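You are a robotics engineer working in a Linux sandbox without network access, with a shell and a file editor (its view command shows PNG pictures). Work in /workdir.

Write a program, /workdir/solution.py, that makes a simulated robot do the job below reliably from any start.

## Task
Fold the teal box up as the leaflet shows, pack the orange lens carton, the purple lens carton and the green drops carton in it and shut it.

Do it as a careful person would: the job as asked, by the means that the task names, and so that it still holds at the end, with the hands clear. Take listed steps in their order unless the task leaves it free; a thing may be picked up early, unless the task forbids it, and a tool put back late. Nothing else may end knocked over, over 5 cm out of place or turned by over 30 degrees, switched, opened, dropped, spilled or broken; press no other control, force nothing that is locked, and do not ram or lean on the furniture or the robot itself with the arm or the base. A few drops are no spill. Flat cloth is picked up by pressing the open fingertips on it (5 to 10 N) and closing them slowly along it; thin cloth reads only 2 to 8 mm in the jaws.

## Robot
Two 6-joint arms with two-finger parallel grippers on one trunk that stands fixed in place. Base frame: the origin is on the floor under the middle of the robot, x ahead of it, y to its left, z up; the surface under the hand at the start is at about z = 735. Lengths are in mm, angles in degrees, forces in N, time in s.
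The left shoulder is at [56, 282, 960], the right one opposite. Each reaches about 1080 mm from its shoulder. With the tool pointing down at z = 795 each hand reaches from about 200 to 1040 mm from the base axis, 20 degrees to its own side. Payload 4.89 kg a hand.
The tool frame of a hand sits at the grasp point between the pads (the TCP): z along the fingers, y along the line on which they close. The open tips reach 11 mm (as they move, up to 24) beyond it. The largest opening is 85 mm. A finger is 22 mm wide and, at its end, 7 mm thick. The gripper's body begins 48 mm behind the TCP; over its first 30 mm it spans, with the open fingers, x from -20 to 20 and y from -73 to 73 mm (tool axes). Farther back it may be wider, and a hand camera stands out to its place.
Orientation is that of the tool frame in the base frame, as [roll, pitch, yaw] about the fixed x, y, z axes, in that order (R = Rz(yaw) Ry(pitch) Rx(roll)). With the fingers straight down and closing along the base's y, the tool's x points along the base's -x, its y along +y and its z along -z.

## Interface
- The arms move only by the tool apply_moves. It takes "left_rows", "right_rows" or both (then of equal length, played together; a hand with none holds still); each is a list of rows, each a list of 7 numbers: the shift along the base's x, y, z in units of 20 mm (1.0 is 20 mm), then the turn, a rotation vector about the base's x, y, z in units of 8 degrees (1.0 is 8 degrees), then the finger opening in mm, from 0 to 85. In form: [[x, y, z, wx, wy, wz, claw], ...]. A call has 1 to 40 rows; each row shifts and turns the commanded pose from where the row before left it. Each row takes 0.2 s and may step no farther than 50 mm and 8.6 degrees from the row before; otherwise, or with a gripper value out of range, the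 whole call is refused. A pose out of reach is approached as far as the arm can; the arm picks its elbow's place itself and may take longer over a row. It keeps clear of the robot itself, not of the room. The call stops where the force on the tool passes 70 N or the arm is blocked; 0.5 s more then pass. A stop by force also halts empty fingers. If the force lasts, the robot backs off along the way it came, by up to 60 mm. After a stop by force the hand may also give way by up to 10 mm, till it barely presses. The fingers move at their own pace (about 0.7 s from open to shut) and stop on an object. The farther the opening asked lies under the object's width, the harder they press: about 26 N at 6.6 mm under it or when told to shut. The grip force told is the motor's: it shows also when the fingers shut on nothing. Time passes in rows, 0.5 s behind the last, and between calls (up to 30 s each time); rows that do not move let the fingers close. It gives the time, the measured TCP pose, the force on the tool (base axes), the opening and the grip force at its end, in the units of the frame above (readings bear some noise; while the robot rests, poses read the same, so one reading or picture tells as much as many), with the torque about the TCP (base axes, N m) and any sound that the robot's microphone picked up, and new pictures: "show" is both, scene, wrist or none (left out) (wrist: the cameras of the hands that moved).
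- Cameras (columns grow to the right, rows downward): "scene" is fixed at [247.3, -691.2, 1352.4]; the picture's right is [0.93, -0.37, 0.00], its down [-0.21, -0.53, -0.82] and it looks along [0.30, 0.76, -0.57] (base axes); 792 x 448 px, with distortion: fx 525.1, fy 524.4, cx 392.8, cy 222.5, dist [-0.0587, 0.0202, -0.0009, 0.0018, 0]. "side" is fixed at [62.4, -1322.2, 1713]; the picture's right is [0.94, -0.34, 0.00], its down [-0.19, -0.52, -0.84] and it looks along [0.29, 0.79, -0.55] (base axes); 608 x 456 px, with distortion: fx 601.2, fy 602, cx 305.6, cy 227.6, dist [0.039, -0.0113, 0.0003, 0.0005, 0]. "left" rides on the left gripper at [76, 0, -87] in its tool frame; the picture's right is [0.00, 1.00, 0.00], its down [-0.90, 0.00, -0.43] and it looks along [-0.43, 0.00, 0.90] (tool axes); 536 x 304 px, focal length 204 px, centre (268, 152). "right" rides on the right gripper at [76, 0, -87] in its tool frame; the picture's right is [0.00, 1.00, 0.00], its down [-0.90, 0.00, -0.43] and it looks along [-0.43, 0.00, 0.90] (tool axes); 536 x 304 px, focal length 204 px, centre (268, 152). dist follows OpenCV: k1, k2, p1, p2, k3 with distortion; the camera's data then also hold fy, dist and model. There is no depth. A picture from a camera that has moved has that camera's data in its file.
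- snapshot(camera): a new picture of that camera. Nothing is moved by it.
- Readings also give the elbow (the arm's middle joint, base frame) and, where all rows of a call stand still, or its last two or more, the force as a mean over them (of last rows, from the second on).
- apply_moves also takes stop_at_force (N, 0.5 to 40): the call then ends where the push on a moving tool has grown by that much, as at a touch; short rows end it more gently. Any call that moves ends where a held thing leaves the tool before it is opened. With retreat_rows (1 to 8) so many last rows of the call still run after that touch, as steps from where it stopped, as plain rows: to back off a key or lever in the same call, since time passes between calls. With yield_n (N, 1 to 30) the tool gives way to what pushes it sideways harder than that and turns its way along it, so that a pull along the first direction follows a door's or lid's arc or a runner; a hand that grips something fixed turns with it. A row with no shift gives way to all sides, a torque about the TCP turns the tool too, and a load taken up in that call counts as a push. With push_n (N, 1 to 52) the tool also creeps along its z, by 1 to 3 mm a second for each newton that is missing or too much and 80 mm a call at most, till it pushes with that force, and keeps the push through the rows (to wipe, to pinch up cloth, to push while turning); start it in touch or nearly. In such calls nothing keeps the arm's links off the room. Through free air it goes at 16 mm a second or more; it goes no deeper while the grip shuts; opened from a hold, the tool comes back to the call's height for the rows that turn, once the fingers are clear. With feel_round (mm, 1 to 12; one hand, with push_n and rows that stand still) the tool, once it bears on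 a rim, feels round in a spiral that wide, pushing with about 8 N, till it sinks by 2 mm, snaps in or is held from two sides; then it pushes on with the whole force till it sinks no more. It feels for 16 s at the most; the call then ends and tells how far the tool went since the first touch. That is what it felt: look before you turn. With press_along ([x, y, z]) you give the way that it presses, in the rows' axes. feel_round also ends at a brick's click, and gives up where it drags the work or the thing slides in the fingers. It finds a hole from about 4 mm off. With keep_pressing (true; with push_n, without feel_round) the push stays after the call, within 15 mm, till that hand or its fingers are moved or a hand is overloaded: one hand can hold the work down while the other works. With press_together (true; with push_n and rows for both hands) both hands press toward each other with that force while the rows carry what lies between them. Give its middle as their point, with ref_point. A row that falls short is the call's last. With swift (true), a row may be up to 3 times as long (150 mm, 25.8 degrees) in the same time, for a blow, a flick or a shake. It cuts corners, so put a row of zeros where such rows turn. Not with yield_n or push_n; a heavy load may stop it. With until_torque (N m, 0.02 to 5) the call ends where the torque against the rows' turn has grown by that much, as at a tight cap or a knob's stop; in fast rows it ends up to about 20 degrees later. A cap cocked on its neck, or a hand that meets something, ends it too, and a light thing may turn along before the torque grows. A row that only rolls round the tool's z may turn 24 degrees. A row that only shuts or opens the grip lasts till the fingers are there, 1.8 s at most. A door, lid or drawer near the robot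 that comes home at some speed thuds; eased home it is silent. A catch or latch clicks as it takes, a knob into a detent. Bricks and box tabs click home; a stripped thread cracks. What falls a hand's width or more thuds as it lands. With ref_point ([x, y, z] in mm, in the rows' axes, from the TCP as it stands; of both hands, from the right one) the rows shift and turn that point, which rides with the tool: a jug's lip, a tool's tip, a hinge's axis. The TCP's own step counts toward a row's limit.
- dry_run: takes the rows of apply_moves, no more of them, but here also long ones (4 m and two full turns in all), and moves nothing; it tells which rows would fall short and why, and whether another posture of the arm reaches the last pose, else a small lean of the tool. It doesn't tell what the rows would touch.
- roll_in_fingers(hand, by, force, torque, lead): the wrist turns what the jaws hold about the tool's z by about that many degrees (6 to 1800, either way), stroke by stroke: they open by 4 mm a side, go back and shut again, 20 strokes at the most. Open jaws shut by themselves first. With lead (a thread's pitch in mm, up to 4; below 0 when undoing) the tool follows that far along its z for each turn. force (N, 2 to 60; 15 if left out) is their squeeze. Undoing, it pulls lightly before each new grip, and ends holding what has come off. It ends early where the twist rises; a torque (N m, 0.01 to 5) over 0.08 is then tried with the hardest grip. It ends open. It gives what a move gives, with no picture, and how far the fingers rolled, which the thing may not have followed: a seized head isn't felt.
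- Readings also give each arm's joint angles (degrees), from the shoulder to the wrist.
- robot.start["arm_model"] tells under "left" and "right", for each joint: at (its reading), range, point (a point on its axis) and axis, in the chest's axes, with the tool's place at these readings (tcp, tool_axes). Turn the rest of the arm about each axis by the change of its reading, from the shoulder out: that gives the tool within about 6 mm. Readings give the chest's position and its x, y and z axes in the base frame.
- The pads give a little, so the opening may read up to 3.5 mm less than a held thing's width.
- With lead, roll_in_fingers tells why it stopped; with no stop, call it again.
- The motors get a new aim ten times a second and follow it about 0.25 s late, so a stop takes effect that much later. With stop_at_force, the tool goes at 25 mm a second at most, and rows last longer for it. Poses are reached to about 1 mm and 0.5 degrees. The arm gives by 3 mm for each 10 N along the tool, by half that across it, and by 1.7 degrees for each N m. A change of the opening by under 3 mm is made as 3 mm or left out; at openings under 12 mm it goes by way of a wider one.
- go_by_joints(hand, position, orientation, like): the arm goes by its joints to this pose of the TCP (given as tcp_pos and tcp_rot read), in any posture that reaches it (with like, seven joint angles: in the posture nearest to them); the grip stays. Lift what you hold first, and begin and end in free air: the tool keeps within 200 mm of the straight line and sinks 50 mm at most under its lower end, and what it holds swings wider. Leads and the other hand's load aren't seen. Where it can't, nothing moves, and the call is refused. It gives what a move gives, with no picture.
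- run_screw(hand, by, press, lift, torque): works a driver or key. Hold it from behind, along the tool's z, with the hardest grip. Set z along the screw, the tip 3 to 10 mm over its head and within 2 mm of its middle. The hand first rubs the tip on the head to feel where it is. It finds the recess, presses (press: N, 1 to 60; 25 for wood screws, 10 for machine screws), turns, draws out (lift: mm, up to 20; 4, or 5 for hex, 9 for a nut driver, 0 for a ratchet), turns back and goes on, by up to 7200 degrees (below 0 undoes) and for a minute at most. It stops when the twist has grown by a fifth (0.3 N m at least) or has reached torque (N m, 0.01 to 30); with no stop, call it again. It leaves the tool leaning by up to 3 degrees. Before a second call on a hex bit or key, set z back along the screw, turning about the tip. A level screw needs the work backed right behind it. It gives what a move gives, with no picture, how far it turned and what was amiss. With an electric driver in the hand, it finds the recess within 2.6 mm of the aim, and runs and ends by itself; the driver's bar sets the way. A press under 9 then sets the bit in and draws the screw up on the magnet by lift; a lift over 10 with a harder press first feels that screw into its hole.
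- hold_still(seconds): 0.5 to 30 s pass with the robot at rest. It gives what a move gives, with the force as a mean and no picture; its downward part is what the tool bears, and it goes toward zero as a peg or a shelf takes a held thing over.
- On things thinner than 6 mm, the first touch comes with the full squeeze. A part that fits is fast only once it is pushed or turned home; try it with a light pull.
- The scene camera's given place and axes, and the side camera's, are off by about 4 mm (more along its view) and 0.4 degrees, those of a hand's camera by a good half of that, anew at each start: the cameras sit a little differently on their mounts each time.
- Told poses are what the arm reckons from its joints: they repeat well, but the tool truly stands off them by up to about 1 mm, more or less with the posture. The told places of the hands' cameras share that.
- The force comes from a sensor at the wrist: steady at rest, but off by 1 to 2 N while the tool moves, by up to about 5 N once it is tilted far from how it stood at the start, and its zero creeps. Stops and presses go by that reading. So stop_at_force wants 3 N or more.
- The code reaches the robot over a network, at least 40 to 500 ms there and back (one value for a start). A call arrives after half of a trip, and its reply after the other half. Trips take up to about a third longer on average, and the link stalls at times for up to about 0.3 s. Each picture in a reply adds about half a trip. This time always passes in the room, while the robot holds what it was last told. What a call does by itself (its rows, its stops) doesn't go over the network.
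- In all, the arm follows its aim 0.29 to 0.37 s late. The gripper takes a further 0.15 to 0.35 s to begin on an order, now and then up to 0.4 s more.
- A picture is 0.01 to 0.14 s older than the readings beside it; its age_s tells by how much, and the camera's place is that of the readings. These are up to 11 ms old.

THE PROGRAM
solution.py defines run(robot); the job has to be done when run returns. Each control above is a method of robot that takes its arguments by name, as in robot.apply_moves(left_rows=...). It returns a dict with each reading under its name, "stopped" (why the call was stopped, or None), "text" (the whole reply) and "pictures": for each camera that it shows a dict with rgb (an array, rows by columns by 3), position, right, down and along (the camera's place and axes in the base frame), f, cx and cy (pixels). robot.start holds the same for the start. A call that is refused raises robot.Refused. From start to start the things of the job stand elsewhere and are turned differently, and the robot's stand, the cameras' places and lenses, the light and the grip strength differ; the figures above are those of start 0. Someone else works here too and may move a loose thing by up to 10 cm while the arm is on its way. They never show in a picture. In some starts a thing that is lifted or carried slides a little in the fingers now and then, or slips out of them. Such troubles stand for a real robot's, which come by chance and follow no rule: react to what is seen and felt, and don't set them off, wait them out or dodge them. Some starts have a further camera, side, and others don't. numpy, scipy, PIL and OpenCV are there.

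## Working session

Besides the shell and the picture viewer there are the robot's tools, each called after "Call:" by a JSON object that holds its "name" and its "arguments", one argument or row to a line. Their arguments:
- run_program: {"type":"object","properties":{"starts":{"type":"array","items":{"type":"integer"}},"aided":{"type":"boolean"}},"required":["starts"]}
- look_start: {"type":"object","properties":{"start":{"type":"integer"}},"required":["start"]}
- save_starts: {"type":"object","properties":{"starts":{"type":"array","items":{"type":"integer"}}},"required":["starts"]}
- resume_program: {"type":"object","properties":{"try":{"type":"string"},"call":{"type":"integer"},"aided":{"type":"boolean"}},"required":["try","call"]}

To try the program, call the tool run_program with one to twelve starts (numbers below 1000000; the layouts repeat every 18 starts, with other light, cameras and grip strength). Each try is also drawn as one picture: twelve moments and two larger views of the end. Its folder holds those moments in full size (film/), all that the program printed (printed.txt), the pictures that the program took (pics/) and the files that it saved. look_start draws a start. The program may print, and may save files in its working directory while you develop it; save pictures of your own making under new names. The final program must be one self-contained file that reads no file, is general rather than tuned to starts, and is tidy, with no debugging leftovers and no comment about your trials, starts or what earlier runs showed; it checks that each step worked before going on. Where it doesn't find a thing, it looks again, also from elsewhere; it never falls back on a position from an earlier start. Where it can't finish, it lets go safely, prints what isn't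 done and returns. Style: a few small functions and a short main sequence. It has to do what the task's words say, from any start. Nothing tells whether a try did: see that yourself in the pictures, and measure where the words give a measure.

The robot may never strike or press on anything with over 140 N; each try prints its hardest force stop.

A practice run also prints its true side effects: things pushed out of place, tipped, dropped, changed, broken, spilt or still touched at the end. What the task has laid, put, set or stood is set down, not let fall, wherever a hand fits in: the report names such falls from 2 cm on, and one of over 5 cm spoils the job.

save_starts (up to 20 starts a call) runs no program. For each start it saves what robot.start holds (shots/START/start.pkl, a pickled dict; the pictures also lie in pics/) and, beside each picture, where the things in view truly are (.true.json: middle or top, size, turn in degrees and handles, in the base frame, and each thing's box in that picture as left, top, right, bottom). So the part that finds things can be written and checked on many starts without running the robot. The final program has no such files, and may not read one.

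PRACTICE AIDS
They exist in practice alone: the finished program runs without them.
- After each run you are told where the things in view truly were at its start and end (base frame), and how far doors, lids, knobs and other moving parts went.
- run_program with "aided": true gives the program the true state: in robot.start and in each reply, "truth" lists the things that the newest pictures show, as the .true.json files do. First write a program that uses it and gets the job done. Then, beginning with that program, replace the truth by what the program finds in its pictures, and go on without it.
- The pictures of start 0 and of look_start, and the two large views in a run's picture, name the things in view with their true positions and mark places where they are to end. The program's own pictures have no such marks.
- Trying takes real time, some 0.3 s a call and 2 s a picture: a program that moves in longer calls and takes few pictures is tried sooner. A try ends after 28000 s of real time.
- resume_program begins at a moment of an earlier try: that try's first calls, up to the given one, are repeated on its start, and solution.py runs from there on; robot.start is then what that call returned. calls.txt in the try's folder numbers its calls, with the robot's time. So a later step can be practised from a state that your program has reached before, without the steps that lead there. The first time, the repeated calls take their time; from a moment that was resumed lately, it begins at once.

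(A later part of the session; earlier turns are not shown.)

```bash
cd /workdir; cat src/f_fold.py
```

```text
# ---------------------------------------------------------------- folding

def press_on(rig, hand, point, axes, force):
    """From just over a point of the box, set shut fingertips down on it and hold it down on the table."""
    if not 2 < hand.touch(rig.tips(point - 6 * Z, axes), 5, 10) < 14:
        raise Failed("the box was not felt where it had been seen")
    hand.press(force)


def pin(rig, hand, point, axes, force):
    hand.travel(rig.tips(at(*point[:2], 70), axes))
    press_on(rig, hand, point, axes, force)


def keep_room(rig):
    if not close_to(rig.box, rig.workplace, 40, 10):
        arrange(rig)


def confirm(rig, hand, v, *hinges):
    """Find the pinned box afresh from over v."""
    expected = rig.box
    locate(rig, hand, v, *hinges)
    if not close_to(rig.box, expected, 10, 4):
        raise Failed("the box has moved")


def secure(rig, holder, point, axes, force, v, *hinges):
    """Pin the box with one hand, and look at it with the other."""
    keep_room(rig)
    worker = rig.back if holder is rig.front else rig.front
    worker.travel(eye(rig.box, at(0, v, 250), np.sign(v) * V))
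    pin(rig, holder, point, axes, force)
    confirm(rig, worker, v, *hinges)


def check(rig, hand, v, least, *hinges):
    locate(rig, hand, v, *hinges)
    angle = sum(rig.angles[hinge] for hinge in hinges)
    if angle < least:
        raise Failed(f"it sprang back to {angle:.0f} degrees")


def lift_edge(rig, hand, name, along, length, camera, top, *beyond):
    """Push a pad against a panel's edge so that it grips, and raise the panel by it.

    The pad then goes on through further places, given as radius and angle about the hinge."""
    _, hinge, out, _ = PANELS[name]
    axes = lean(out, 5, camera)

    def pad(radius, angle, z):
        return rig.tips(hinge + along + radius * (cos(angle) * out + sin(angle) * Z) + (z - HALF) * Z, axes, 50, out)

    start = rig.angles.get(name, 0)
    reach = length - (4 if start < 60 else 24)
    hand.travel(pad(reach + 12, 0, 6))
    z = hand.touch(pad(reach + 12, 0, -5), 3, 1) - 5.8
    hand.move([pad(reach, 0, z)], step=4)
    if start < 8:
        hand.move([pad(reach, angle, z) for angle in np.r_[0, 0, 0, 0:19:3.5]],
                  push_n=11, press_along=(turn(Z, rig.box[2]) @ -out).tolist())
        if np.linalg.norm(hand.read("tcp_pos") - hand.aim.place) > 8:
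            raise Failed("the finger slipped over the edge")
    hand.move([pad(length - 5, angle, z) for angle in np.arange(22, top + 1, 60 / 11)]
              + [pad(*to, z) for to in beyond], step=6)


def fold_over(rig, hand, name, along, length, camera, top, force=None):
    """Lift a flat panel and hold it down far past upright, so that it springs back to its place."""
    _, hinge, out, _ = PANELS[name]
    radius, tilted, heading = length - 12, lean(camera, 20, camera), turn(Z, rig.box[2])

    def corner(angle):
        point = radius * (cos(angle) * out + sin(angle) * Z) + HALF * (sin(angle) * out - cos(angle) * Z)
        return rig.tips(hinge + along + point - 11 * tilted[:, 0] + 10 * camera, tilted, 14, out)

    lift_edge(rig, hand, name, along, length, camera, 82, (radius + 4, 91), (radius + 1, 97))
    hand.move([corner(100)] * 4 + [corner(a) for a in np.linspace(100, top, 9)], step=8)
    if force:
        hand.press(force, heading @ (cos(top) * Z - sin(top) * out), 8)
        hand.pressing = False
        hand.sync()
    else:
        rig.wait(6)
    hand.move([corner(a) for a in np.linspace(top, 100, 5)], step=20)
    hand.move([hand.shifted(heading @ (12 * out + z * Z)) for z in (8, 70)], step=20)


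def fold_side(rig, s):
    secure(rig, rig.back, at(-30 * s, 0, 2.6), lean(V, 40, rig.near), 40, -180)
    fold_over(rig, rig.front, ("side", s), -15 * V, 52.5, -V, 137, force=11)
    check(rig, rig.front, -180, 80, ("side", s))


def swing_ear(rig, hand, s, e):
    """Grip an ear from above, swing it far into the box and back to square."""
    def grip(angle, opening, z=24, outward=0):
        way = at(-s * sin(angle), e * cos(angle))
        return rig.tips(at(s * (76.5 + outward), e * 79.3, z) + 44 * way, tool(-Z, -s * rig.near[0] * way), opening)

    for start in (0, 40, 80):
        hand.travel(grip(start, 36, 65, 4))
        if hand.touch(grip(start, 36, 24, 4), 5, 10) < 4:
            hand.move([grip(start, 0, 24, 2)] * 2 + [grip(start, 0)] * 3)
            if 1.5 < hand.read("opening") < 6:
                break
        hand.move([grip(start, 20, 24)] * 3 + [grip(start, 20, 70)])
    else:
        raise Failed("the ear was not found")
    hand.move([grip(a, 0) for a in np.linspace(start, 151, 22)])
    rig.wait(5)
    hand.move([grip(a, 0) for a in np.linspace(151, 90, 9)])
    held = hand.read("opening") > 1.5
    hand.move([grip(90, 20)] * 3 + [grip(90, 20, 80)])
    if not held:
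        raise Failed("the ear slipped")
    rig.angles["ear", s, e] = 89


def fold_ears(rig, e):
    if e < 0:
        secure(rig, rig.back, at(0, 110, 2.6), lean(V, 40, rig.near), 20, -180)
    else:
        secure(rig, rig.front, at(0, -73, 56), lean(-V, 30, rig.near), 25, 270)
    for s in (1, -1):
        if ("ear", s, e) not in rig.angles:
            swing_ear(rig, rig.front if e < 0 else rig.back, s, e)


def lift_front(rig):
    """Crease the front wall's inner half, so that a finger gets under it."""
    secure(rig, rig.back, at(0, 50, 2.6), lean(V, 45, rig.near), 38, -180)
    lift_edge(rig, rig.front, "inner", 3 * V, 53.3, rig.near, 82, (60, 78), (85, 50))
    check(rig, rig.front, -210, 22, "inner", "front")


def roll_front(rig):
    """Raise the front wall, roll its inner half over the ears, and pinch the two together."""
    def pad(v, z, degrees=20, opening=49, side=V):
        return rig.tips(at(0, v, z) + 20 * rig.near, lean(-V, degrees, rig.near), opening, side)

    def tuck(angle):
        v, degrees = -75.5 + 38 * cos(angle) + HALF * sin(angle), 20 - angle / 3
        return pad(v, 56 - 38 * sin(angle) + HALF * cos(angle), degrees, (v + 83.8) / cos(degrees))

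    hand = rig.front
    if rig.angles["front"] > 35:
        hand.travel(pad(-135, 35, 20, 85, -V))
        hand.move([pad(-83.5, 40, 20, opening, -V) for opening in range(85, 48, -3)], step=8)
    else:
        hand.travel(pad(-210, 12, opening=20))
        hand.move([pad(-91 - 85 * cos(a), 85 * sin(a) - 2, opening=np.clip(a, 20, 49)) for a in (10, *range(10, 91, 5))]
                  + [pad(-82 + a / 14 + 38 * sin(a) - 10 * cos(a), 54.8 + 38 * cos(a) + 2 * sin(a))
                     for a in range(40, 81, 10)], step=7)
    hand.move([tuck(0)] * 4 + [tuck(a) for a in range(5, 61, 5)], step=4)
    hand.move([pad(-83.3, z, 0, 28, -V) for z in (20, 5, 7)], step=3)
    hand.move([pad(-83.3, 7.5, 0, opening, -V) for opening in np.repeat((22, 17, 13), 4)] + [pad(-78.7, 7.5, 0, 0)] * 4)
    return 7 < hand.read("opening") < 13


def lock_front(rig):
    """While one hand holds the front wall rolled over, the other presses its tabs into the floor."""
    holder, presser = rig.front, rig.back
    axes, top = lean(cos(25) * V - sin(25) * rig.near, 50, rig.near), at(0, -77, 56) - 50 * rig.near
    if not presser.pressing:
        secure(rig, presser, at(0, 50, 2.6), lean(V, 45, rig.near), 38, -210, "inner", "front")
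    try:
        if roll_front(rig):
            presser.lift_off()
            presser.move([rig.tips(top + at(0, 100, 25), axes), rig.tips(top + 20 * Z, axes)], step=20)
            presser.touch(rig.tips(top - 6 * Z, axes), 5, 10)
            presser.press(52)
    finally:
        holder.move([holder.shifted(0, 14)] * 8 + [holder.shifted(0, 24)] * 3 + [holder.shifted(70 * Z, 24)], step=20)
        presser.travel(rig.tips(at(0, 130, 130), axes))
        tell_state(rig, holder, -V, 180, (LOCKED, SPRUNG, {}))
    if rig.angles["top"] < 90:
        raise Failed("its tabs did not catch")


def seat_tabs(rig):
    rig.back.rest()
    locate(rig, rig.front, -180)
    pin(rig, rig.front, at(0, -76, 56), tool(-Z, rig.near), 45)
    rig.front.lift_off()


def lift_lid(rig):
    """Crease the lid's end a little, so that a finger gets under it."""
    rig.angles["back"] = 0
    secure(rig, rig.front, at(0, 180, 2.6), lean(-V, 40, rig.near), 40, 370, "flap")
    lift_edge(rig, rig.back, "flap", 0 * U, 44, rig.near, 66, (55, 62), (75, 45))
    check(rig, rig.back, 370, 18, "flap")


def raise_back(rig):
    """Get a finger under the lid's end, pinch it and raise the back wall with it."""
    def grip(back, lid, flap, radius, opening=0):
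        point = carried({"back": back, "lid": lid, "flap": flap}, "flap", at(0, 288 + radius, 0 if opening else HALF))
        return rig.tips(point, lean(V, 90 - back - lid - flap, rig.near), opening, V)

    hand, end = rig.back, at(0, 332)
    if "back" in rig.angles:
        locate(rig, rig.front, -130, "back")
        if rig.angles["back"] > 28:
            return
    locate(rig, hand, 400, "back", "flap")
    if carried(rig.angles, "flap", end)[2] < 13:
        lift_lid(rig)
    secure(rig, rig.front, at(0, -20, 2.6), lean(-V, 25, -V), 30, 400, "back", "flap")
    start, (_, v, z) = rig.angles["back"], carried(rig.angles, "flap", end)
    bend = max(rig.angles["flap"], 45 - start)
    under = [rig.tips(at(0, v + gap, max(6, z - 12)), lean(V, 90 - start - bend, rig.near), 40, V) for gap in (20, -5)]
    hand.travel(under[0])
    hand.move(under + [grip(start, 0, bend, 28, opening) for opening in (*range(40, 10, -4), 0, 0, 0, 0, 0)], step=5)
    if not 1.5 < hand.read("opening") < 6:
        raise Failed("the lid's end was not caught")
    hand.move([grip(a, *np.average([(0, bend, 28), (12, -12, 24)], 0, (max(0, 10 - k), k)))
               for k, a in enumerate(np.linspace(start, 88, 30))])
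    rig.wait(5)
    hand.move([grip(a, 12, -12, 24) for a in np.linspace(88, 35, 9)])
    hand.move([grip(35, 12, -12, 24, 14)] * 4 + [grip(35, 12, -12, 100, 14)])
    rig.angles.update(back=40, flap=0)
    hand.rest()
    check(rig, rig.front, -130, 28, "back")


@contextmanager
def lid_down(rig, u, v):
    """Hold the lid flat on the table while a part of it is folded. The tray rears up meanwhile."""
    keep_room(rig)
    hand, axes, slope = rig.front, lean(-V, 40, rig.near), rig.angles["back"]
    arc = [rig.tips(carried({"back": a}, "lid", at(u, v, 5.3)), axes) for a in np.linspace(slope + 15, 4, 14)]
    hand.travel(arc[0])
    rig.angles.update(back=0, floor=slope)
    try:
        hand.move(arc)
        press_on(rig, hand, at(u, v, 2.6), axes, 40)
        confirm(rig, rig.back, 350, "floor", "flap")
        yield
    finally:
        rig.angles.update(back=rig.angles["floor"], floor=0)
        rig.back.rest()
        hand.lift_off()
        hand.move(arc[-2::-1])


def fold_wing(rig, s):
    with lid_down(rig, -30 * s, 215):
        fold_over(rig, rig.back, ("wing", s), 230 * V, 44.2, V, 158)
        check(rig, rig.back, 350, 89, ("wing", s))


def fold_flap(rig):
    """The flap is only half folded: its spring against the front wall is what keeps the lid shut."""
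    with lid_down(rig, 0, 180):
        fold_over(rig, rig.back, "flap", 0 * U, 44, rig.near, 101)
        check(rig, rig.back, 370, 45, "flap")


# ---------------------------------------------------------------- packing and shutting

def still_to_pack(rig):
    """Look into the box. Returns the cartons from the first one on that doesn't lie flat in its place."""
    def packed(carton):
        pose, match = best_sighting(views, carton, 2 * HALF)
        if match < 0.45 or not in_tray(rig, pose):
            return False
        rig.cartons[carton] = pose
        corners = placed(block(carton), relative(pose, rig.box))[:, :2]
        return (corners > carton.least).all() and (corners < (70, 82)).all()

    rig.back.rest()
    locate(rig, rig.front, -130, "back")
    views = [rig.front.look(eye(rig.box, spot, -V, 12)) for spot in (at(-25, -40, 230), at(25, -10, 230))]
    return list(dropwhile(packed, CARTONS))


def put_in(rig, carton):
    u, v, yaw = carton.entry
    goal = np.r_[placed(at(u, v), rig.box)[:2], rig.box[2] + yaw]
    hand = pick(rig, carton, goal)
    carry(rig, hand, carton, goal, 2 * HALF)
    if carton.slot != u:
        start, end = (x - carton.size[1] / 2 - 11 for x in (u - 8, carton.slot))
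        stops = (start, 10), (end, 10), (end - 4, 10), (end - 4, 70)
        hand.travel(rig.tips(at(start, v, 40), tool(-Z, -V)))
        hand.move([rig.tips(at(x, v, z), tool(-Z, -V)) for x, z in stops], step=6)


def pack(rig):
    """Put the cartons in one by one. One that has fallen or is out of its place is taken out first."""
    for _ in range(12):
        for carton in list(rig.astray):
            retrieve(rig, carton)
        waiting = still_to_pack(rig)
        if not waiting:
            rig.cartons.clear()
            return
        rig.astray.update([carton for carton in waiting if in_tray(rig, rig.cartons[carton])][-1:])
        if not rig.astray:
            put_in(rig, waiting[0])
    raise Failed("they do not lie in their places")


def shut(rig):
    """Push the lid over from behind, tuck its flap in with the other hand and press it home."""
    front, back, slanted = rig.front, rig.back, lean(-V, 50, rig.near)

    def on_lid(wall, lid, degrees, radius, opening=0):
        along, outward = at(0, cos(wall + lid), sin(wall + lid)), at(0, sin(wall + lid), -cos(wall + lid))
        axes = lean(V, degrees, rig.near)
        across = axes[:, 1] * np.sign(axes[:, 1] @ V)
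        point = at(0, 81 + WALL * cos(wall), HALF + WALL * sin(wall)) + radius * along
        return rig.tips(point + (HALF + 2 * abs(across @ outward)) * outward + 2 * across, axes, opening, -V)

    def lowered(gap):
        return on_lid(90, 90 - gap, 27 + 0.4 * gap, 72.5, 85)

    def on_flap(gap, flap, radius=30, clear=0):
        along, outward = at(0, -cos(flap - gap), -sin(flap - gap)), at(0, -sin(flap - gap), cos(flap - gap))
        point = at(0, 81 - 153.5 * cos(gap), 54.8 + 153.5 * sin(gap)) + radius * along
        return rig.tips(point + (HALF + clear + 4 * abs(slanted[:, 1] @ outward)) * outward, slanted)

    locate(rig, front, -130)
    pin(rig, front, at(0, -73.5, 56), slanted, 25)
    low = np.clip(rig.angles["back"] - 10, 5, 22)
    back.travel(rig.tips(at(0, 320, 180 * sin(low)), lean(V, 60, rig.near)))
    back.move([on_lid(wall, 0, 60, 130) for wall in np.linspace(low, 90, 14)], step=20)
    back.move([on_lid(90, 62 * t, 60 - 33 * t, 130 - 64 * t) for t in np.linspace(0, 1, 16)], step=20)
    back.move([on_lid(90, 62, 27, 66, opening) for opening in (*np.linspace(13, 85, 12), 85, 85)])
    back.move([on_lid(90, 62, 38, 66, 85), lowered(28)], step=4)
    front.lift_off()
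    front.move([rig.tips(at(0, v, z), slanted) for v, z in ((-125, 72), (-125, 95))], step=15)
    back.move([lowered(gap) for gap in (26, 24, 22, 21)])
    front.move([on_flap(21, 59, 30, 10)] + [on_flap(21, flap) for flap in np.linspace(55, 115, 13)], step=10)
    gaps = np.linspace(20, 11, 7)
    rig.move({back: [lowered(gap) for gap in gaps], front: [on_flap(gap, 97 + gap * 0.85, 9 + gap) for gap in gaps]})
    front.move([front.shifted(turn(Z, rig.box[2]) @ at(0, -40, 15))], step=8)
    back.move([lowered(gap) for gap in np.linspace(10, -1, 8)])
    home = back.read("tcp_pos")[2] < back.aim.place[2] + 3.5
    back.move([back.shifted(z * Z) for z in (20, 100)], step=20)
    back.rest()
    tell_state(rig, front, rig.near, 150, [{"back": a, "lid": a, "flap": a} for a in (90, 86, 80, 70, 60, 52)])
    if not home or rig.angles["lid"] < 90:
        raise Failed("it is still ajar")


def stand_clear(rig):
    for name, hand in rig.hands.items():
        hand.travel(tips(BASE, at(580, 0.7 * ARM_BASE[name][1], 320), tool(-Z, -U), 85))


# ---------------------------------------------------------------- the job

STEPS = [("make room for the box", make_room),
         ("fold up one side", fold_side, 1), ("fold up the other side", fold_side, -1),
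         ("fold in the front ears", fold_ears, -1),
         ("lift the front wall", lift_front), ("roll the front wall over and lock it", lock_front),
         ("press the tabs right home", seat_tabs),
         ("fold in the back ears", fold_ears, 1), ("raise the back wall", raise_back),
         ("fold one wing of the lid", fold_wing, 1), ("fold the other wing of the lid", fold_wing, -1),
         ("fold the lid's flap", fold_flap),
         ("pack the cartons", pack), ("shut the lid", shut), ("take the hands away", stand_clear)]


def attempt(rig, what, step, *arguments):
    """Do a step; if it goes wrong, let go, look at everything afresh and try again."""
    for number in range(5):
        try:
            if number:
                survey(rig)
            step(rig, *arguments)
            return True
        except (Failed, rig.robot.Refused) as trouble:
            print(f"Could not {what}: {trouble}")
            rig.withdraw()
    return False


def run(robot):
    rig = Rig(robot)
    for number, step in enumerate(STEPS):
        if not attempt(rig, *step):
            print("Not done:", ", ".join(what for what, *_ in STEPS[number:]))
            return
    print("The box is folded, packed and shut.")
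```

```bash
cd /workdir; cat src/e_find.py
```

```text
# ---------------------------------------------------------------- finding and arranging things

def survey(rig):
    """Look the table over from high up with both hands, for the box and the cartons."""
    views = []
    for hand in rig.hands.values():
        hand.lift_off()
    rig.move({hand: [hand.shifted(max(0, TABLE + 365 - hand.aim.place[2]) * Z)] for hand in rig.hands.values()})
    for x, y, tilt in ((380, 0.6, 10), (600, 0.6, 0), (480, 1.0, 10), (700, 0.4, 10)):
        rig.move({hand: [eye(BASE, at(x, y * ARM_BASE[name][1], 450), -U, tilt)] * 3
                  for name, hand in rig.hands.items()})
        views += [hand.look() for hand in rig.hands.values()]
        if len(views) > 2 and recognise(rig, views):
            return views
    raise Failed("the box and the cartons were not all found")


def recognise(rig, views):
    """Update the poses of the box and the cartons from these views. Returns whether all were found."""
    box, quality = None, 0
    if rig.box is not None:
        box, _, _, quality = fit_box(views, rig.angles, rig.box)
    if quality < 0.6:
        box, quality = max((box, quality), search_box(views, rig.angles), key=lambda found: found[1])
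    if quality < 0.35:
        return False
    rig.box = box
    for carton, last in rig.cartons.items():
        pose, match = best_sighting(views, carton)
        if match > (0.35 if carton in rig.astray else 0.65):
            rig.cartons[carton] = pose
        elif last is None or carton in rig.astray or not in_tray(rig, last):
            return False
    return True


def in_tray(rig, pose):
    return bool((abs(relative(pose, rig.box)[:2]) < 77).all())


def locate(rig, hand, v, *hinges):
    """Look at the box from above one end and update its pose, and perhaps some hinges' angles."""
    view, angles = hand.look(eye(rig.box, at(0, v, 250), np.sign(v) * V)), {**dict.fromkeys(hinges, 0), **rig.angles}
    if hinges:
        shapes = [{**angles, hinges[0]: angle} for angle in range(0, 121, 10)]
        angles = max(shapes, key=lambda shape: coverage(view, shape, rig.box))
    box, angles, _, quality = fit_box([view], angles, rig.box, hinges)
    if quality < 0.5:
        raise Failed("the box was not where it had been seen")
    rig.box, rig.angles = box, angles


def tell_state(rig, hand, side, distance, states):
    """Look at the box from one side, and take the likeliest of these sets of hinge angles."""
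    view = hand.look(eye(rig.box, distance * side + 250 * Z, side))
    fits = [fit_box([view], {**rig.angles, **state}, rig.box) for state in states]
    rig.box, rig.angles, _, _ = max(fits, key=lambda fit: coverage(view, fit[1], fit[0]) + 3000 * fit[3])


def calibrate(rig, hand, other):
    """Find how a hand's camera truly sits, from three views of the flat box."""
    other.rest()
    views = [hand.look(eye(rig.box, point + 250 * Z, camera)) for point, camera in
             ((270 * V, V), (30 * V + 110 * rig.near, rig.near), (-180 * V, -V))]
    box, _, mount, quality = fit_box(views, rig.angles, rig.box, calibrate=True)
    if quality < 0.7:
        raise Failed("the box was not where it had been seen")
    rig.box, hand.mount = box, mount


def drag(rig):
    """Slide the flat box to the workplace, caged between two finger pads in opposite notches of its outline."""
    def pad(hand, pose, side, slack, z):
        point, out = (at(82.5, -147), at(0.71, -0.71)) if hand is rig.front else (at(-103, 149), at(-0.92, 0.38))
        point, out = point * [side, 1, 1], out * [side, 1, 1]
        camera = np.cross(out, Z) * np.sign(np.cross(out, Z) @ rig.near)
        return tips(pose, point + slack * out + z * Z, lean(out, 5, camera), 54, out)

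    start, way = rig.box, np.r_[rig.workplace[:2] - rig.box[:2], wrap(rig.workplace[2] - rig.box[2])]
    hands, paths = (rig.front, rig.back), {}
    side = min((1, -1), key=lambda side: sum(strain(hand.name, pad(hand, pose, side, 0, 0).place)
                                             for pose in (start, start + way) for hand in hands))
    shares = np.r_[0, 0, np.linspace(0, 1, 2 + int(np.linalg.norm(way * [1, 1, 3]) / 8)), 1, 1]
    for hand in hands:
        hand.rest()
    for hand in hands:
        hand.travel(pad(hand, start, side, 14, 7))
        z = max(hand.touch(pad(hand, start, side, 14, -5), 3, 1) - 5.5, -0.8)
        hand.move([pad(hand, start, side, 0, z)], step=4)
        paths[hand] = [pad(hand, start + share * way, side, 0, z) for share in shares]
    rig.move(paths, stop_at_force=30)
    rig.move({hand: [hand.shifted(z * Z, 66) for z in (0, 0, 0, 0, 40)] for hand in hands})
    rig.box = start + way


def by_reach(rig, *poses):
    """The two hands, the one that reaches these poses better first."""
    return sorted((rig.front, rig.back), key=lambda hand: strain(hand.name, np.array(poses)).sum())


def free_hand(rig, *poses):
    """The hand that reaches these poses best; the other one gets out of its way."""
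    hand, idle = by_reach(rig, *poses)
    idle.rest()
    return hand


def parking(rig, hand, carton):
    """A free place for a carton, out of the box's way."""
    pose, others = rig.cartons[carton], [other for key, other in rig.cartons.items() if key != carton]
    return choose_parking(rig.room, trail(rig.box, rig.workplace), hand.name, pose, others, rig.workplace)


def close_on(hand, grip, width):
    """Come down to a grip and close the fingers. Returns whether they hold something of that width."""
    hand.move([grip._replace(place=grip.place + 30 * Z)] * 3)
    if hand.touch(grip, 5, 10) < 4:
        if abs(hand.grip(width - 4) - width) < 4 and hand.read("grasp_force") > 5:
            return True
        hand.grip(grip.opening)
    return False


def pick(rig, carton, goal):
    """Take a carton by its long sides with a hand that also reaches the goal, and return that hand."""
    for _ in range(7):
        if carton in rig.astray:
            retrieve(rig, carton)
        pose, width = rig.cartons[carton], carton.size[1]
        ends = [end for end in (U, -U) if end[0] * cos(pose[2]) < 0.3]
        axes = tool(-Z, max(ends, key=lambda end: rig.room_for([placed(80 * end, pose)])))
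        hand = free_hand(rig, pose, goal)
        seen, match = find_carton(hand.look(rig.above(tips(pose, at(0, 0, 110), axes, 85), 30)), carton)
        if match < 0.55:
            survey(rig)
            continue
        rig.cartons[carton] = seen = np.r_[seen[:2], pose[2] + wrap(seen[2] - pose[2], 180)]
        if not close_to(seen, pose, 25, 25):
            continue
        grip = tips(seen, at(0, 0, GRIP_HEIGHT), axes, width)._replace(opening=width + 18)
        if clearance(rig, carton, grip) < 0:
            rig.astray.add(carton)
            continue
        try:
            if close_on(hand, grip, width):
                return hand
        except OutOfReach:
            outward = seen[:2] - ARM_BASE[hand.name]
            draw(rig, hand, seen, outward * (MID_REACH - np.linalg.norm(outward)))
    rig.astray.add(carton)
    raise Failed(f"the {carton.name} could not be gripped")


def carry(rig, hand, carton, goal, bottom=0.0):
    """Carry the held carton, low over whatever is on the way, and set it down."""
    width, top = carton.size[1], 75 if bottom else 35
    axes = tool(-Z, -np.sign(cos(goal[2] + 10 * np.sign(ARM_BASE[hand.name][1]))) * U)
    rig.astray.add(carton)
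    rig.cartons[carton] = goal
    hand.travel(tips(goal, at(0, 0, top), axes, width - 4), clearance=18)
    held, match = find_carton(hand.look(), carton, top - GRIP_HEIGHT)
    if hand.read("grasp_force") > 5:
        slid = relative(held, goal)[0] if match > 0.55 and abs(relative(held, goal)[1]) < 8 else 0
        hand.move([tips(goal, at(-slid, 0, top), axes, width - 4)])
        if hand.touch(tips(goal, at(-slid, 0, bottom + GRIP_HEIGHT - 1), axes, width - 4), 4, 5) > 25 and bottom:
            carry(rig, hand, carton, parking(rig, hand, carton))
            raise Failed(f"the {carton.name} did not go in")
    if hand.read("grasp_force") < 5:
        raise Failed(f"the {carton.name} slipped")
    hand.grip(width + 5)
    hand.move([hand.shifted(70 * Z)], step=15)
    rig.astray.remove(carton)


def clearance(rig, carton, grip):
    """By how much a hand that comes down to grip a carton misses the box and the other cartons."""
    others = [rim(placed(block(other)[4:], pose), 5)[0] for other, pose in rig.cartons.items() if other != carton]
    x, y, z = ((np.concatenate([rig.rims(5), *others]) - grip.place) @ grip.axes).T
    behind = finger_length(grip.opening) - z
    return np.max([abs(x) - np.interp(behind, (30, 46), (11, 20)), -10 * behind,
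                   abs(y) - grip.opening / 2 - np.interp(behind, (30, 46), (8, 31))], 0).min()


def choose_grip(rig, carton, middle, axes):
    """The best grip from above on a carton that lies any way, and the carton's width in that grip."""
    options = []
    for k, shift in product((1, 2), range(-30, 31, 10)):
        across, width = axes[:, k], carton.size[k]
        point = middle + shift * axes[:, 0] - TABLE * Z
        if abs(across[2]) < 0.75 and (shift == 0 or abs(axes[2, 0]) < 0.8):
            camera = np.cross(across, Z)
            hold = tool(np.cross(across, camera) / np.linalg.norm(camera), -np.sign(camera[0]) * camera)
            depth = min(6, point[2] - 4 - abs(across[2]) * (width / 2 + 12))
            grip = tips(BASE, point + depth * hold[:, 2], hold, width)._replace(opening=width + 10)
            cost = 20 * abs(across[2]) + 0.1 * abs(shift) - min(clearance(rig, carton, grip), 6)
            options.append((cost, grip, width))
    return min(options, key=lambda option: option[0])[1:]


def set_aside(rig, hand, carton, grip, width, on_end):
    """Grip a carton as it lies and lay it on a free place, leaning over if it stands on an edge or an end."""
    try:
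        hand.travel(rig.above(grip._replace(place=grip.place - 60 * grip.axes[:, 2]), 30))
        hand.move([grip._replace(place=grip.place - 40 * grip.axes[:, 2])])
        hand.touch(grip, 5, 5)
    except OutOfReach:
        return False
    hand.grip(width - 6)
    if hand.read("grasp_force") < 5:
        hand.grip(grip.opening)
        return False
    standing, goal = on_end or hand.read("opening") < 27, parking(rig, hand, carton)
    out = np.sign(ARM_BASE[hand.name][1]) * U
    axes = lean(out, 45 * standing, -out if on_end else V)
    hand.move([hand.shifted(70 * Z)], step=15)
    hand.travel(tips(goal, at(0, 0, 70), axes, width - 6))
    hand.touch(tips(goal, at(0, 0, 14 if standing else 4), axes, width - 6), 12, 5)
    hand.grip(width + 12)
    hand.move([hand.shifted(-70 * hand.aim.axes[:, 2])], step=15)
    rig.cartons[carton] = goal
    return True


def draw(rig, hand, place, way):
    """Set shut fingertips on a carton that can't be gripped where it is, and draw it over the table."""
    way = at(*way[:2]) / np.hypot(*way[:2])
    axes = lean(way, 20, -U)
    hand.travel(rig.above(tips(BASE, at(*place[:2], 100), axes), 30))
    hand.touch(tips(BASE, at(*place[:2], 8), axes), 4, 5)
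    hand.move([hand.aim] * 4 + [hand.shifted(45 * way)] * 3, step=2.5, push_n=6, press_along=[0, 0, -1])


def push_inward(rig, hand, middle, across):
    """Straddle the wall that keeps the fingers from a carton in the box, and push the carton off it."""
    heading = turn(Z, rig.box[2])
    point, across = (middle - placed(0 * U, rig.box)) @ heading, across @ heading
    out = max((U, -U, V, -V), key=lambda way: (way @ point) * abs(way @ across))
    along = rig.near if out[1] else -V

    def pad(reach, z):
        return rig.tips(reach * out + np.clip(point @ along, -45, 45) * along + z * Z, tool(-Z, along), 52, -out)

    hand.travel(pad(69, 75))
    hand.move([pad(69, 49), pad(75.5, 49)], step=6)
    hand.touch(pad(75.5, 10), 4, 5)
    hand.touch(hand.shifted(heading @ (-30 * out + 2 * Z)), 8, 4)
    hand.move([hand.shifted(heading @ (4 * out + z * Z)) for z in (0, 70)], step=15)


def inspect(rig, hand, carton):
    """A carton's middle and axes, however it lies, from three close looks where there is room for the hand."""
    pose, spots = rig.cartons[carton], ((-25, -60), (20, 0), (-25, 60))
    choices = [[eye(BASE, at(pose[0] + x + back, pose[1] + y + aside, 220), -U, 15) for x, y in spots]
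               for back, aside in product((0, -60), (0, -50, 50))]
    eyes = max(choices, key=lambda eyes: min(100, rig.room_for([spot.place for spot in eyes])))
    return find_tilted([hand.look(rig.above(spot, 55)) for spot in eyes], carton, pose)


def retrieve(rig, carton):
    """Bring a carton that is astray to lie flat on a free part of the table."""
    for _ in range(6):
        hand = free_hand(rig, rig.cartons[carton])
        middle, axes = inspect(rig, hand, carton)
        rig.cartons[carton] = pose = np.r_[middle[:2], np.degrees(np.arctan2(axes[1, 0], axes[0, 0]))]
        gap = clearance(rig, carton, tips(pose, at(0, 0, GRIP_HEIGHT), tool(-Z, U), carton.size[1] + 18))
        if abs(axes[2, 2]) > 0.95 and middle[2] < TABLE + 18 and gap > 5 and not in_tray(rig, pose):
            rig.astray.remove(carton)
            return
        grip, width = choose_grip(rig, carton, middle, axes)
        if clearance(rig, carton, grip) < -8 or not set_aside(rig, hand, carton, grip, width, abs(axes[2, 0]) > 0.85):
            if in_tray(rig, pose):
                push_inward(rig, hand, middle, grip.axes[:, 1])
            else:
                draw(rig, hand, middle, middle - rig.box)
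        rig.back.rest()
        locate(rig, rig.front, -130)
    rig.astray.remove(carton)
    raise Failed(f"the {carton.name} could not be laid flat")


def arrange(rig):
    """Move the cartons out of the way and the box, while it is flat, to the workplace."""
    for _ in range(8):
        if any(angle > 20 for angle in rig.angles.values()):
            rig.workplace = rig.box
        clear = trail(rig.box, rig.workplace)
        blocking = [carton for carton, pose in rig.cartons.items()
                    if room_at(clear, placed(block(carton), pose)[None]).min() < 20]
        if not blocking and close_to(rig.box, rig.workplace, 15, 4):
            return
        for carton in blocking:
            goal = parking(rig, by_reach(rig, rig.cartons[carton])[0], carton)
            carry(rig, pick(rig, carton, goal), carton, goal)
        if not blocking:
            drag(rig)
        survey(rig)
    raise Failed("there is no room to fold the box")


def make_room(rig):
    """Find everything, choose where to fold and lay the box there."""
    views = survey(rig)
    things = [placed(block(carton, 12)[4:], pose) for carton, pose in rig.cartons.items()]
    rig.room = room_map(views, things + list(outlines(rig.angles, rig.box).values()))
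    rig.workplace = choose_workplace(rig.room, rig.box)
    rig.front, rig.back = (rig.hands[name] for name in roles(rig.workplace[2]))
    rig.near = -np.sign(cos(rig.workplace[2])) * U
    arrange(rig)
    calibrate(rig, rig.back, rig.front)
    calibrate(rig, rig.front, rig.back)
```

```bash
cd /workdir; cat src/a_model.py src/d_rig.py src/c_place.py
```

```text
"""Fold the teal mailer box, pack the three cartons in it and shut it.

Box frame: the origin lies on the table under the middle of the box's floor, v points to the lid
and u across. The "front" hand works on the side of the front wall, the "back" hand on the side
of the lid. Folded card springs back, so each panel is folded well past its place and held there,
while the other hand pins the box to the table.
"""
import re
from collections import namedtuple
from contextlib import contextmanager, suppress
from itertools import dropwhile, product

import cv2
import numpy as np
from scipy.ndimage import binary_closing, binary_fill_holes
from scipy.optimize import least_squares, minimize
from scipy.spatial.transform import Rotation

TABLE = 735.0
U, V, Z = np.eye(3)
BASE = np.zeros(3)                       # the base frame, at the table's height, as a thing's pose
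ARM_BASE = {"left": np.array([60.0, 420.0]), "right": np.array([60.0, -420.0])}
MID_REACH = 590                          # the distance from its base at which an arm works best
CAMERA = np.array([76.0, 0.0, -87.0])    # a hand's camera in its tool frame
HALF = 1.3                               # half the card's thickness
WALL = 53.5                              # a wall's height from hinge to hinge
GRIP_HEIGHT = 4                          # the fingertips over a gripped carton's underside
TEAL = 175                               # hues are in degrees
MARGIN = 30                              # pixels added round a picture
CELL = 5                                 # the grid on which the table is mapped
CELLS = np.mgrid[150:1150:CELL, -750:800:CELL, TABLE:TABLE + 1][..., 0].transpose(1, 2, 0)
Pose = namedtuple("Pose", "place axes opening")
# A carton is set down at its "entry" (u, v, turn), where the hand fits in, then slid to u = "slot".
# Its corners have to stay above "least" (u, v), clear of the lid's tabs and of the cartons to come.
Carton = namedtuple("Carton", "name hue chroma size entry slot least")
CARTONS = [Carton("green drops carton", 130, 0.075, (84, 36, 18), (0, 53, 0), 0, (-68, 29)),
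           Carton("orange lens carton", 24, 0.35, (92, 44, 19), (12, -16, 90), 42, (13, -72)),
           Carton("purple lens carton", 268, 0.1, (92, 44, 19), (-19, -16, 90), -19, (-68, -72))]


class Failed(Exception):
    """A step that could not be done."""


class OutOfReach(Failed):
    """An arm fell short of where it was sent."""


# ---------------------------------------------------------------- geometry

def cos(degrees):
    return np.cos(np.radians(degrees))


def sin(degrees):
    return np.sin(np.radians(degrees))


def at(u, v, z=0.0):
    return np.array([u, v, z], float)


def turn(axis, degrees):
    return cv2.Rodrigues(np.radians(degrees) * np.asarray(axis, float))[0]


def wrap(degrees, period=360):
    return (degrees + period / 2) % period - period / 2


def placed(points, pose):
    """Points of a thing in the base frame; its pose is x, y and turn."""
    return points @ turn(Z, pose[2]).T + [pose[0], pose[1], TABLE]


def relative(pose, frame):
    """A thing's pose in the frame of another."""
    return np.r_[(at(*pose[:2]) - at(*frame[:2])) @ turn(Z, frame[2])[:, :2], wrap(pose[2] - frame[2])]


def close_to(pose, other, distance, degrees):
    offset = relative(pose, other)
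    return np.hypot(*offset[:2]) < distance and abs(offset[2]) < degrees


def tool(fingers, camera):
    """Tool axes with the fingers along one direction and the camera toward another."""
    x = camera - fingers * (camera @ fingers)
    x = x / np.linalg.norm(x)
    return np.c_[x, np.cross(fingers, x), fingers]


def lean(side, degrees, camera):
    """Tool axes with the fingers down and the hand leaning toward a side."""
    return tool(-sin(degrees) * side - cos(degrees) * Z, camera)


def finger_length(opening):
    return 24 - 57.15 + np.sqrt(57.15 ** 2 - (opening / 2 - 5.6) ** 2)


def tips(frame, point, axes, opening=0, side=0 * U):
    """The pose that brings the fingertips' middle, or the pad on one side, to a point of a thing."""
    offset = at(0, np.sign(axes[:, 1] @ side) * opening / 2, finger_length(opening))
    return Pose(placed(point - axes @ offset, frame), turn(Z, frame[2]) @ axes, opening)


def eye(frame, point, camera, tilt=0):
    """The pose that brings the hand's camera to a point, on that side of the hand."""
    axes = lean(-camera, tilt, camera)
    return Pose(placed(point - axes @ CAMERA, frame), turn(Z, frame[2]) @ axes, 85)


def spaced(start, poses, step):
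    """A path through these poses, one pose for each row of a move."""
    path = []
    for pose in poses:
        shift, spin = pose.place - start.place, Rotation.from_matrix(pose.axes @ start.axes.T).as_rotvec(degrees=True)
        count = int(np.ceil(max(np.linalg.norm(shift) / step, np.linalg.norm(spin) / 8, 1)))
        path += [Pose(start.place + shift * k / count, turn(spin, k / count) @ start.axes, pose.opening)
                 for k in range(1, count + 1)]
        start = pose
    return path


def block(carton, margin=0):
    """A carton's corners in its own frame, the lower four first."""
    corners = np.array([(x, y, z) for z in (0, 2) for x, y in ((-1, -1), (1, -1), (1, 1), (-1, 1))])
    return corners * (np.array(carton.size) / 2 + [margin, margin, 0])


def make_panels():
    """The blank as it lies flat. Each panel: parent, a point of its hinge, way out, outline.

    The floor and the back wall have no parent: their angles are those to the table."""
    def strip(*corners):
        return list(corners) + [(-u, v) for u, v in corners[::-1]]

    panels = {"floor": (None, (0, 81), -V, strip((76.5, -82), (76.5, 81))),
              "front": ("floor", (0, -82), -V, strip((77, -82), (77, -135.5))),
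              "top": ("front", (0, -135.5), -V, strip((73.5, -135.5), (73.5, -142))),
              "inner": ("top", (0, -142), -V, strip((73.5, -142), (70.5, -192.3), (59, -192.3), (59, -195.3),
                                                    (25, -195.3), (25, -192.3))),
              "back": (None, (0, 81), V, strip((77, 81), (77, 134.5))),
              "lid": ("back", (0, 134.5), V, strip((72.3, 134.5), (72.3, 288))),
              "flap": ("lid", (0, 288), V, strip((67, 288), (55, 332)))}
    side = [(76.5, -79.3), (129, -79.3), (129, 79.3), (76.5, 79.3)]
    ear = [(79.5, 79.3), (127, 79.3), (127, 118), (117.5, 138), (79.5, 138)]
    wing = [(72.3, 141), (84, 146), (104, 166), (116.5, 190), (116.5, 263), (72.3, 280)]
    for s in (1, -1):
        panels["side", s] = ("floor", (76.5 * s, 0), s * U, [(s * u, v) for u, v in side])
        panels["wing", s] = ("lid", (72.3 * s, 0), s * U, [(s * u, v) for u, v in wing])
        for e in (1, -1):
            panels["ear", s, e] = (("side", s), (0, 79.3 * e), e * V, [(s * u, e * v) for u, v in ear])
    return {name: (parent, at(*hinge, HALF), out, np.array([at(*p, HALF) for p in outline]))
            for name, (parent, hinge, out, outline) in panels.items()}


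PANELS = make_panels()
SPRUNG = {"front": 52, "top": 35, "inner": 70}    # the front wall, rolled over and let go
LOCKED = dict.fromkeys([*SPRUNG, ("side", 1), ("side", -1)], 90)


def folded(angles):
    """Each panel's turn and shift from flat, for these hinge angles."""
    moves = {None: (np.eye(3), np.zeros(3))}
    for name, (parent, hinge, out, _) in PANELS.items():
        fold = turn(np.cross(out, Z), angles.get(name, 0))
        rotation, shift = moves[parent]
        moves[name] = (rotation @ fold, rotation @ (hinge - fold @ hinge) + shift)
    return moves


def carried(angles, name, point):
    """Where a point of a flat panel comes to lie, for these hinge angles."""
    rotation, shift = folded(angles)[name]
    return rotation @ point + shift


def outlines(angles, pose):
    """Each panel's corners in the base frame."""
    moves = folded(angles)
    return {name: placed(PANELS[name][3] @ moves[name][0].T + moves[name][1], pose) for name in PANELS}


def rim(corners, spacing):
    """Points along a closed outline, clear of its corners, with the outline's direction at each."""
    points, directions = [], []
    for a, b in zip(corners, np.roll(corners, -1, 0)):
        length = np.linalg.norm(b - a)
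        for t in np.arange(4, length - 3, spacing):
            points.append(a + (b - a) * t / length)
            directions.append((b - a) / length)
    return np.array(points), np.array(directions)




# ---------------------------------------------------------------- moving

class Hand:
    """One arm: where it was last sent, what it reads and what it sees."""

    def __init__(self, rig, name):
        self.rig, self.name, self.mount, self.pressing = rig, name, np.zeros(6), False
        self.aim = Pose(None, None, min(85, round(float(self.read("opening")))))
        self.sync()

    def read(self, key):
        return np.array(self.rig.reply[f"{self.name}_{key}"], float)

    def sync(self):
        """Take the measured pose as the one that the next rows start from."""
        axes = Rotation.from_euler("xyz", self.read("tcp_rot"), degrees=True).as_matrix()
        self.aim = Pose(self.read("tcp_pos"), axes, self.aim.opening)

    def shifted(self, shift, opening=None):
        return Pose(self.aim.place + shift, self.aim.axes, self.aim.opening if opening is None else opening)

    def rows(self, path):
        rows = []
        for pose in path:
            spin = Rotation.from_matrix(pose.axes @ self.aim.axes.T).as_rotvec(degrees=True)
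            rows.append([*(pose.place - self.aim.place) / 20, *spin / 8, pose.opening])
            self.aim = pose
        return np.array(rows).tolist()

    def move(self, poses, **options):
        return self.rig.move({self: poses}, **options)

    def touch(self, pose, force, step):
        """Move toward a pose until something is felt. Returns how far short of it that was."""
        self.move([pose], step=step, stop_at_force=force)
        return np.linalg.norm(self.read("tcp_pos") - pose.place)

    def grip(self, opening):
        self.move([self.shifted(0, opening)] * 4)
        return float(self.read("opening"))

    def press(self, force, along=-Z, seconds=1.2):
        """Press on, and keep pressing until this hand is moved again."""
        self.move([self.aim] * round(5 * seconds), push_n=force, press_along=along.tolist(), keep_pressing=True)
        self.pressing = True

    def lift_off(self):
        if self.pressing:
            self.pressing = False
            self.move([self.shifted(30 * Z)] * 2, step=15)
            self.sync()

    def travel(self, pose, clearance=45):
        """Go to a pose through free air, over the box, with the camera passing on the robot's side."""
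        self.lift_off()
        self.sync()
        stops = [pose]
        if self.aim.axes[:, 0] @ pose.axes[:, 0] < 0.1:
            stops.insert(0, Pose((self.aim.place + pose.place) / 2, tool(-Z, -U), pose.opening))
        path = [self.rig.above(stop, clearance + 20) for stop in [self.aim, *spaced(self.aim, stops, 40)]]
        try:
            self.move(path + [pose] * 3, step=48)
        except OutOfReach:
            self.move([pose] * 3)
        self.sync()

    def rest(self):
        self.travel(tips(BASE, at(440, 1.25 * ARM_BASE[self.name][1], 260), tool(-Z, -U), 85))

    def look(self, pose=None):
        if pose is not None:
            with suppress(OutOfReach):
                self.travel(pose)
        return View(self.rig.robot.snapshot(camera=self.name)["pictures"][self.name], self.mount)


class Rig:
    """The robot's two hands, and what is known of the box, the cartons and the table."""

    def __init__(self, robot):
        self.robot, self.reply = robot, robot.start
        self.hands = {name: Hand(self, name) for name in ARM_BASE}
        self.box = self.workplace = self.room = self.front = self.back = self.near = None
        self.angles = {}
        self.cartons = dict.fromkeys(CARTONS)    # their poses, until all are packed
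        self.astray = set()                      # cartons that have fallen or can't be gripped as they lie

    def tips(self, *arguments):
        return tips(self.box, *arguments)

    def room_for(self, points):
        """The least distance from these points to anything that is not part of the job."""
        return room_at(self.room, np.array([points])).min()

    def rims(self, spacing):
        """Points along all edges of the box."""
        return np.concatenate([rim(corners, spacing)[0] for corners in outlines(self.angles, self.box).values()])

    def above(self, pose, clearance):
        """The pose, raised if need be over what stands on the table round it."""
        height = TABLE + 60
        if self.box is not None:
            points = self.rims(20)
            distance = np.linalg.norm(points[:, :2] - pose.place[:2], axis=1)
            height = max(TABLE + 20, (points[:, 2] - 1.5 * np.maximum(0, distance - 80)).max())
        return pose._replace(place=np.r_[pose.place[:2], max(pose.place[2], height + clearance)])

    def wait(self, seconds):
        self.reply = self.robot.hold_still(seconds=seconds)

    def move(self, poses, step=40, **options):
        """Send hands through their lists of poses. Returns False if a touch ended the move."""
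        paths = {hand: spaced(hand.aim, wanted, step) for hand, wanted in poses.items()}
        count = max(map(len, paths.values()))
        paths = {hand: path + path[-1:] * (count - len(path)) for hand, path in paths.items()}
        for first in range(0, count, 40):
            rows = {f"{hand.name}_rows": hand.rows(path[first:first + 40]) for hand, path in paths.items()}
            self.reply = self.robot.apply_moves(**rows, **options)
            why = self.reply["stopped"]
            if not why and "out of reach" not in self.reply["text"]:
                continue
            for hand in paths:
                hand.sync()
            if not why:
                raise OutOfReach("it is out of reach")
            if "held thing left" in why:
                done = min(count - 1, first + int(re.search(r"row (\d+)", why).group(1)))
                return self.move({hand: path[done:] for hand, path in paths.items()}, step, **options)
            if "as much as was asked" in why:
                return False
            raise Failed(why)
        return True

    def withdraw(self):
        """Let go of whatever is held or pressed, and take both hands away."""
        for hand in sorted(self.hands.values(), key=lambda hand: hand.pressing):
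            with suppress(Failed):
                hand.lift_off()
                hand.sync()
                if hand.read("opening") > 15 and hand.read("grasp_force") > 10:
                    hand.touch(hand.shifted((TABLE + 20 - hand.aim.place[2]) * Z), 4, 10)
                if hand.aim.place[2] < TABLE + 200:
                    hand.grip(min(85, round(float(hand.read("opening"))) + 6))
                    hand.move([hand.shifted(-60 * hand.aim.axes[:, 2])], step=15)
            with suppress(Failed):
                hand.rest()


# ---------------------------------------------------------------- making room

def room_map(views, things):
    """For each cell of the table, the distance to anything but these things: a rim, a wall, the leaflet."""
    plain = np.zeros(CELLS.shape[:2], bool)
    cluttered = plain.copy()
    for view in views:
        fingers = view.dark.astype(np.uint8)
        fingers[:int(view.centre[1]) + 20] = 0
        hidden = cv2.dilate(fingers, np.ones((23, 23), np.uint8)) > 0
        own = cv2.dilate(view.cover(things), np.ones((17, 17), np.uint8)) > 0
        shade = np.log(cv2.GaussianBlur(view.rgb, (0, 0), 1.0) + 0.1)
        contrast = cv2.morphologyEx(shade, cv2.MORPH_GRADIENT, np.ones((5, 5), np.uint8)).max(2)
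        pixels = view.project(CELLS)
        plain |= sample(~hidden, pixels) > 0.9
        cluttered |= sample(((contrast > 0.2) | view.dark | view.teal) & ~own & ~hidden, pixels) > 0.3
    free = np.pad(plain & ~cluttered, 1).astype(np.uint8)
    _, labels, stats, _ = cv2.connectedComponentsWithStats(cv2.morphologyEx(free, cv2.MORPH_OPEN, np.ones((25, 25))))
    table = labels == 1 + stats[1:, cv2.CC_STAT_AREA].argmax()
    return CELL * cv2.distanceTransform(table.astype(np.uint8), cv2.DIST_L2, 5)[1:-1, 1:-1]


def room_at(room, points):
    return sample(room, (points[..., 1::-1] - CELLS[0, 0, 1::-1]) / CELL)


def strain(name, points, margin=0):
    """By how much these points lie outside the comfortable reach of an arm."""
    distance = np.linalg.norm(points[..., :2] - ARM_BASE[name], axis=-1)
    across = -np.sign(ARM_BASE[name][1]) * points[..., 1]
    return np.maximum(0, abs(distance - MID_REACH) - 260 + margin) + 2 * np.maximum(0, across - 200)


def roles(yaw):
    """The names of the front hand and the back hand."""
    return ("right", "left") if cos(yaw) > 0 else ("left", "right")


def choose_workplace(room, box):
    """Where to fold: square to the robot, with room all round and within reach of both arms."""
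    yaw = 0 if cos(box[2]) > 0 else 180
    front, back = roles(yaw)
    places = np.mgrid[350:850:10, -200:300:10, TABLE:TABLE + 1].reshape(3, -1).T[:, None]
    ahead = turn(Z, yaw) @ V
    needed = np.array([u * U + v * ahead for u in range(-150, 201, 25) for v in range(-240, 381, 20)])
    cost = np.maximum(0, 30 - room_at(room, places + needed)).reshape(len(places), 15, -1).max(2).sum(1)
    for name, works in ((front, [(-120, 0), (120, 0), (0, -230), (0, 215)]),
                        (back, [(-110, 230), (110, 230), (0, 340)])):
        cost += 2 * strain(name, places + [u * U + v * ahead for u, v in works]).sum(1)
    cost += 0.05 * np.linalg.norm(places[:, 0, :2] - (at(480, 0) - 30 * ahead)[:2], axis=1)
    return np.array([*places[cost.argmin(), 0, :2], yaw])


def trail(start, end):
    """The table's cells that the flat box covers on its way between two poses, or that the hands need there."""
    mask = np.zeros(CELLS.shape[:2], np.uint8)
    shapes = [placed(np.array([at(-165, -250), at(165, -250), at(165, 385), at(-165, 385)]), end)]
    for share in np.linspace(0, 1, 12):
        shapes += outlines({}, start + share * np.r_[end[:2] - start[:2], wrap(end[2] - start[2])]).values()
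    for corners in shapes:
        cv2.fillPoly(mask, [np.rint((corners[:, 1::-1] - CELLS[0, 0, 1::-1]) / CELL).astype(np.int32)], 1)
    return CELL * cv2.distanceTransform(1 - mask, cv2.DIST_L2, 5)


def choose_parking(room, clear, name, carton, others, workplace):
    """A free place for a carton, off the box's trail and within reach of that arm."""
    cost = 3 * strain(name, CELLS, 60) + 0.15 * np.linalg.norm(CELLS[..., :2] - carton[:2], axis=-1)
    cost += np.maximum(0, 140 - room) + 3 * np.maximum(0, 100 - room)
    cost += np.maximum(0, 110 - clear) + 5 * np.maximum(0, 60 - clear)
    cost += 0.1 * np.linalg.norm(CELLS[..., :2] - workplace[:2], axis=-1)
    for other in others:
        cost += 5 * np.maximum(0, 120 - np.linalg.norm(CELLS[..., :2] - other[:2], axis=-1))
    return np.r_[CELLS.reshape(-1, 3)[cost.argmin(), :2], 90]
```

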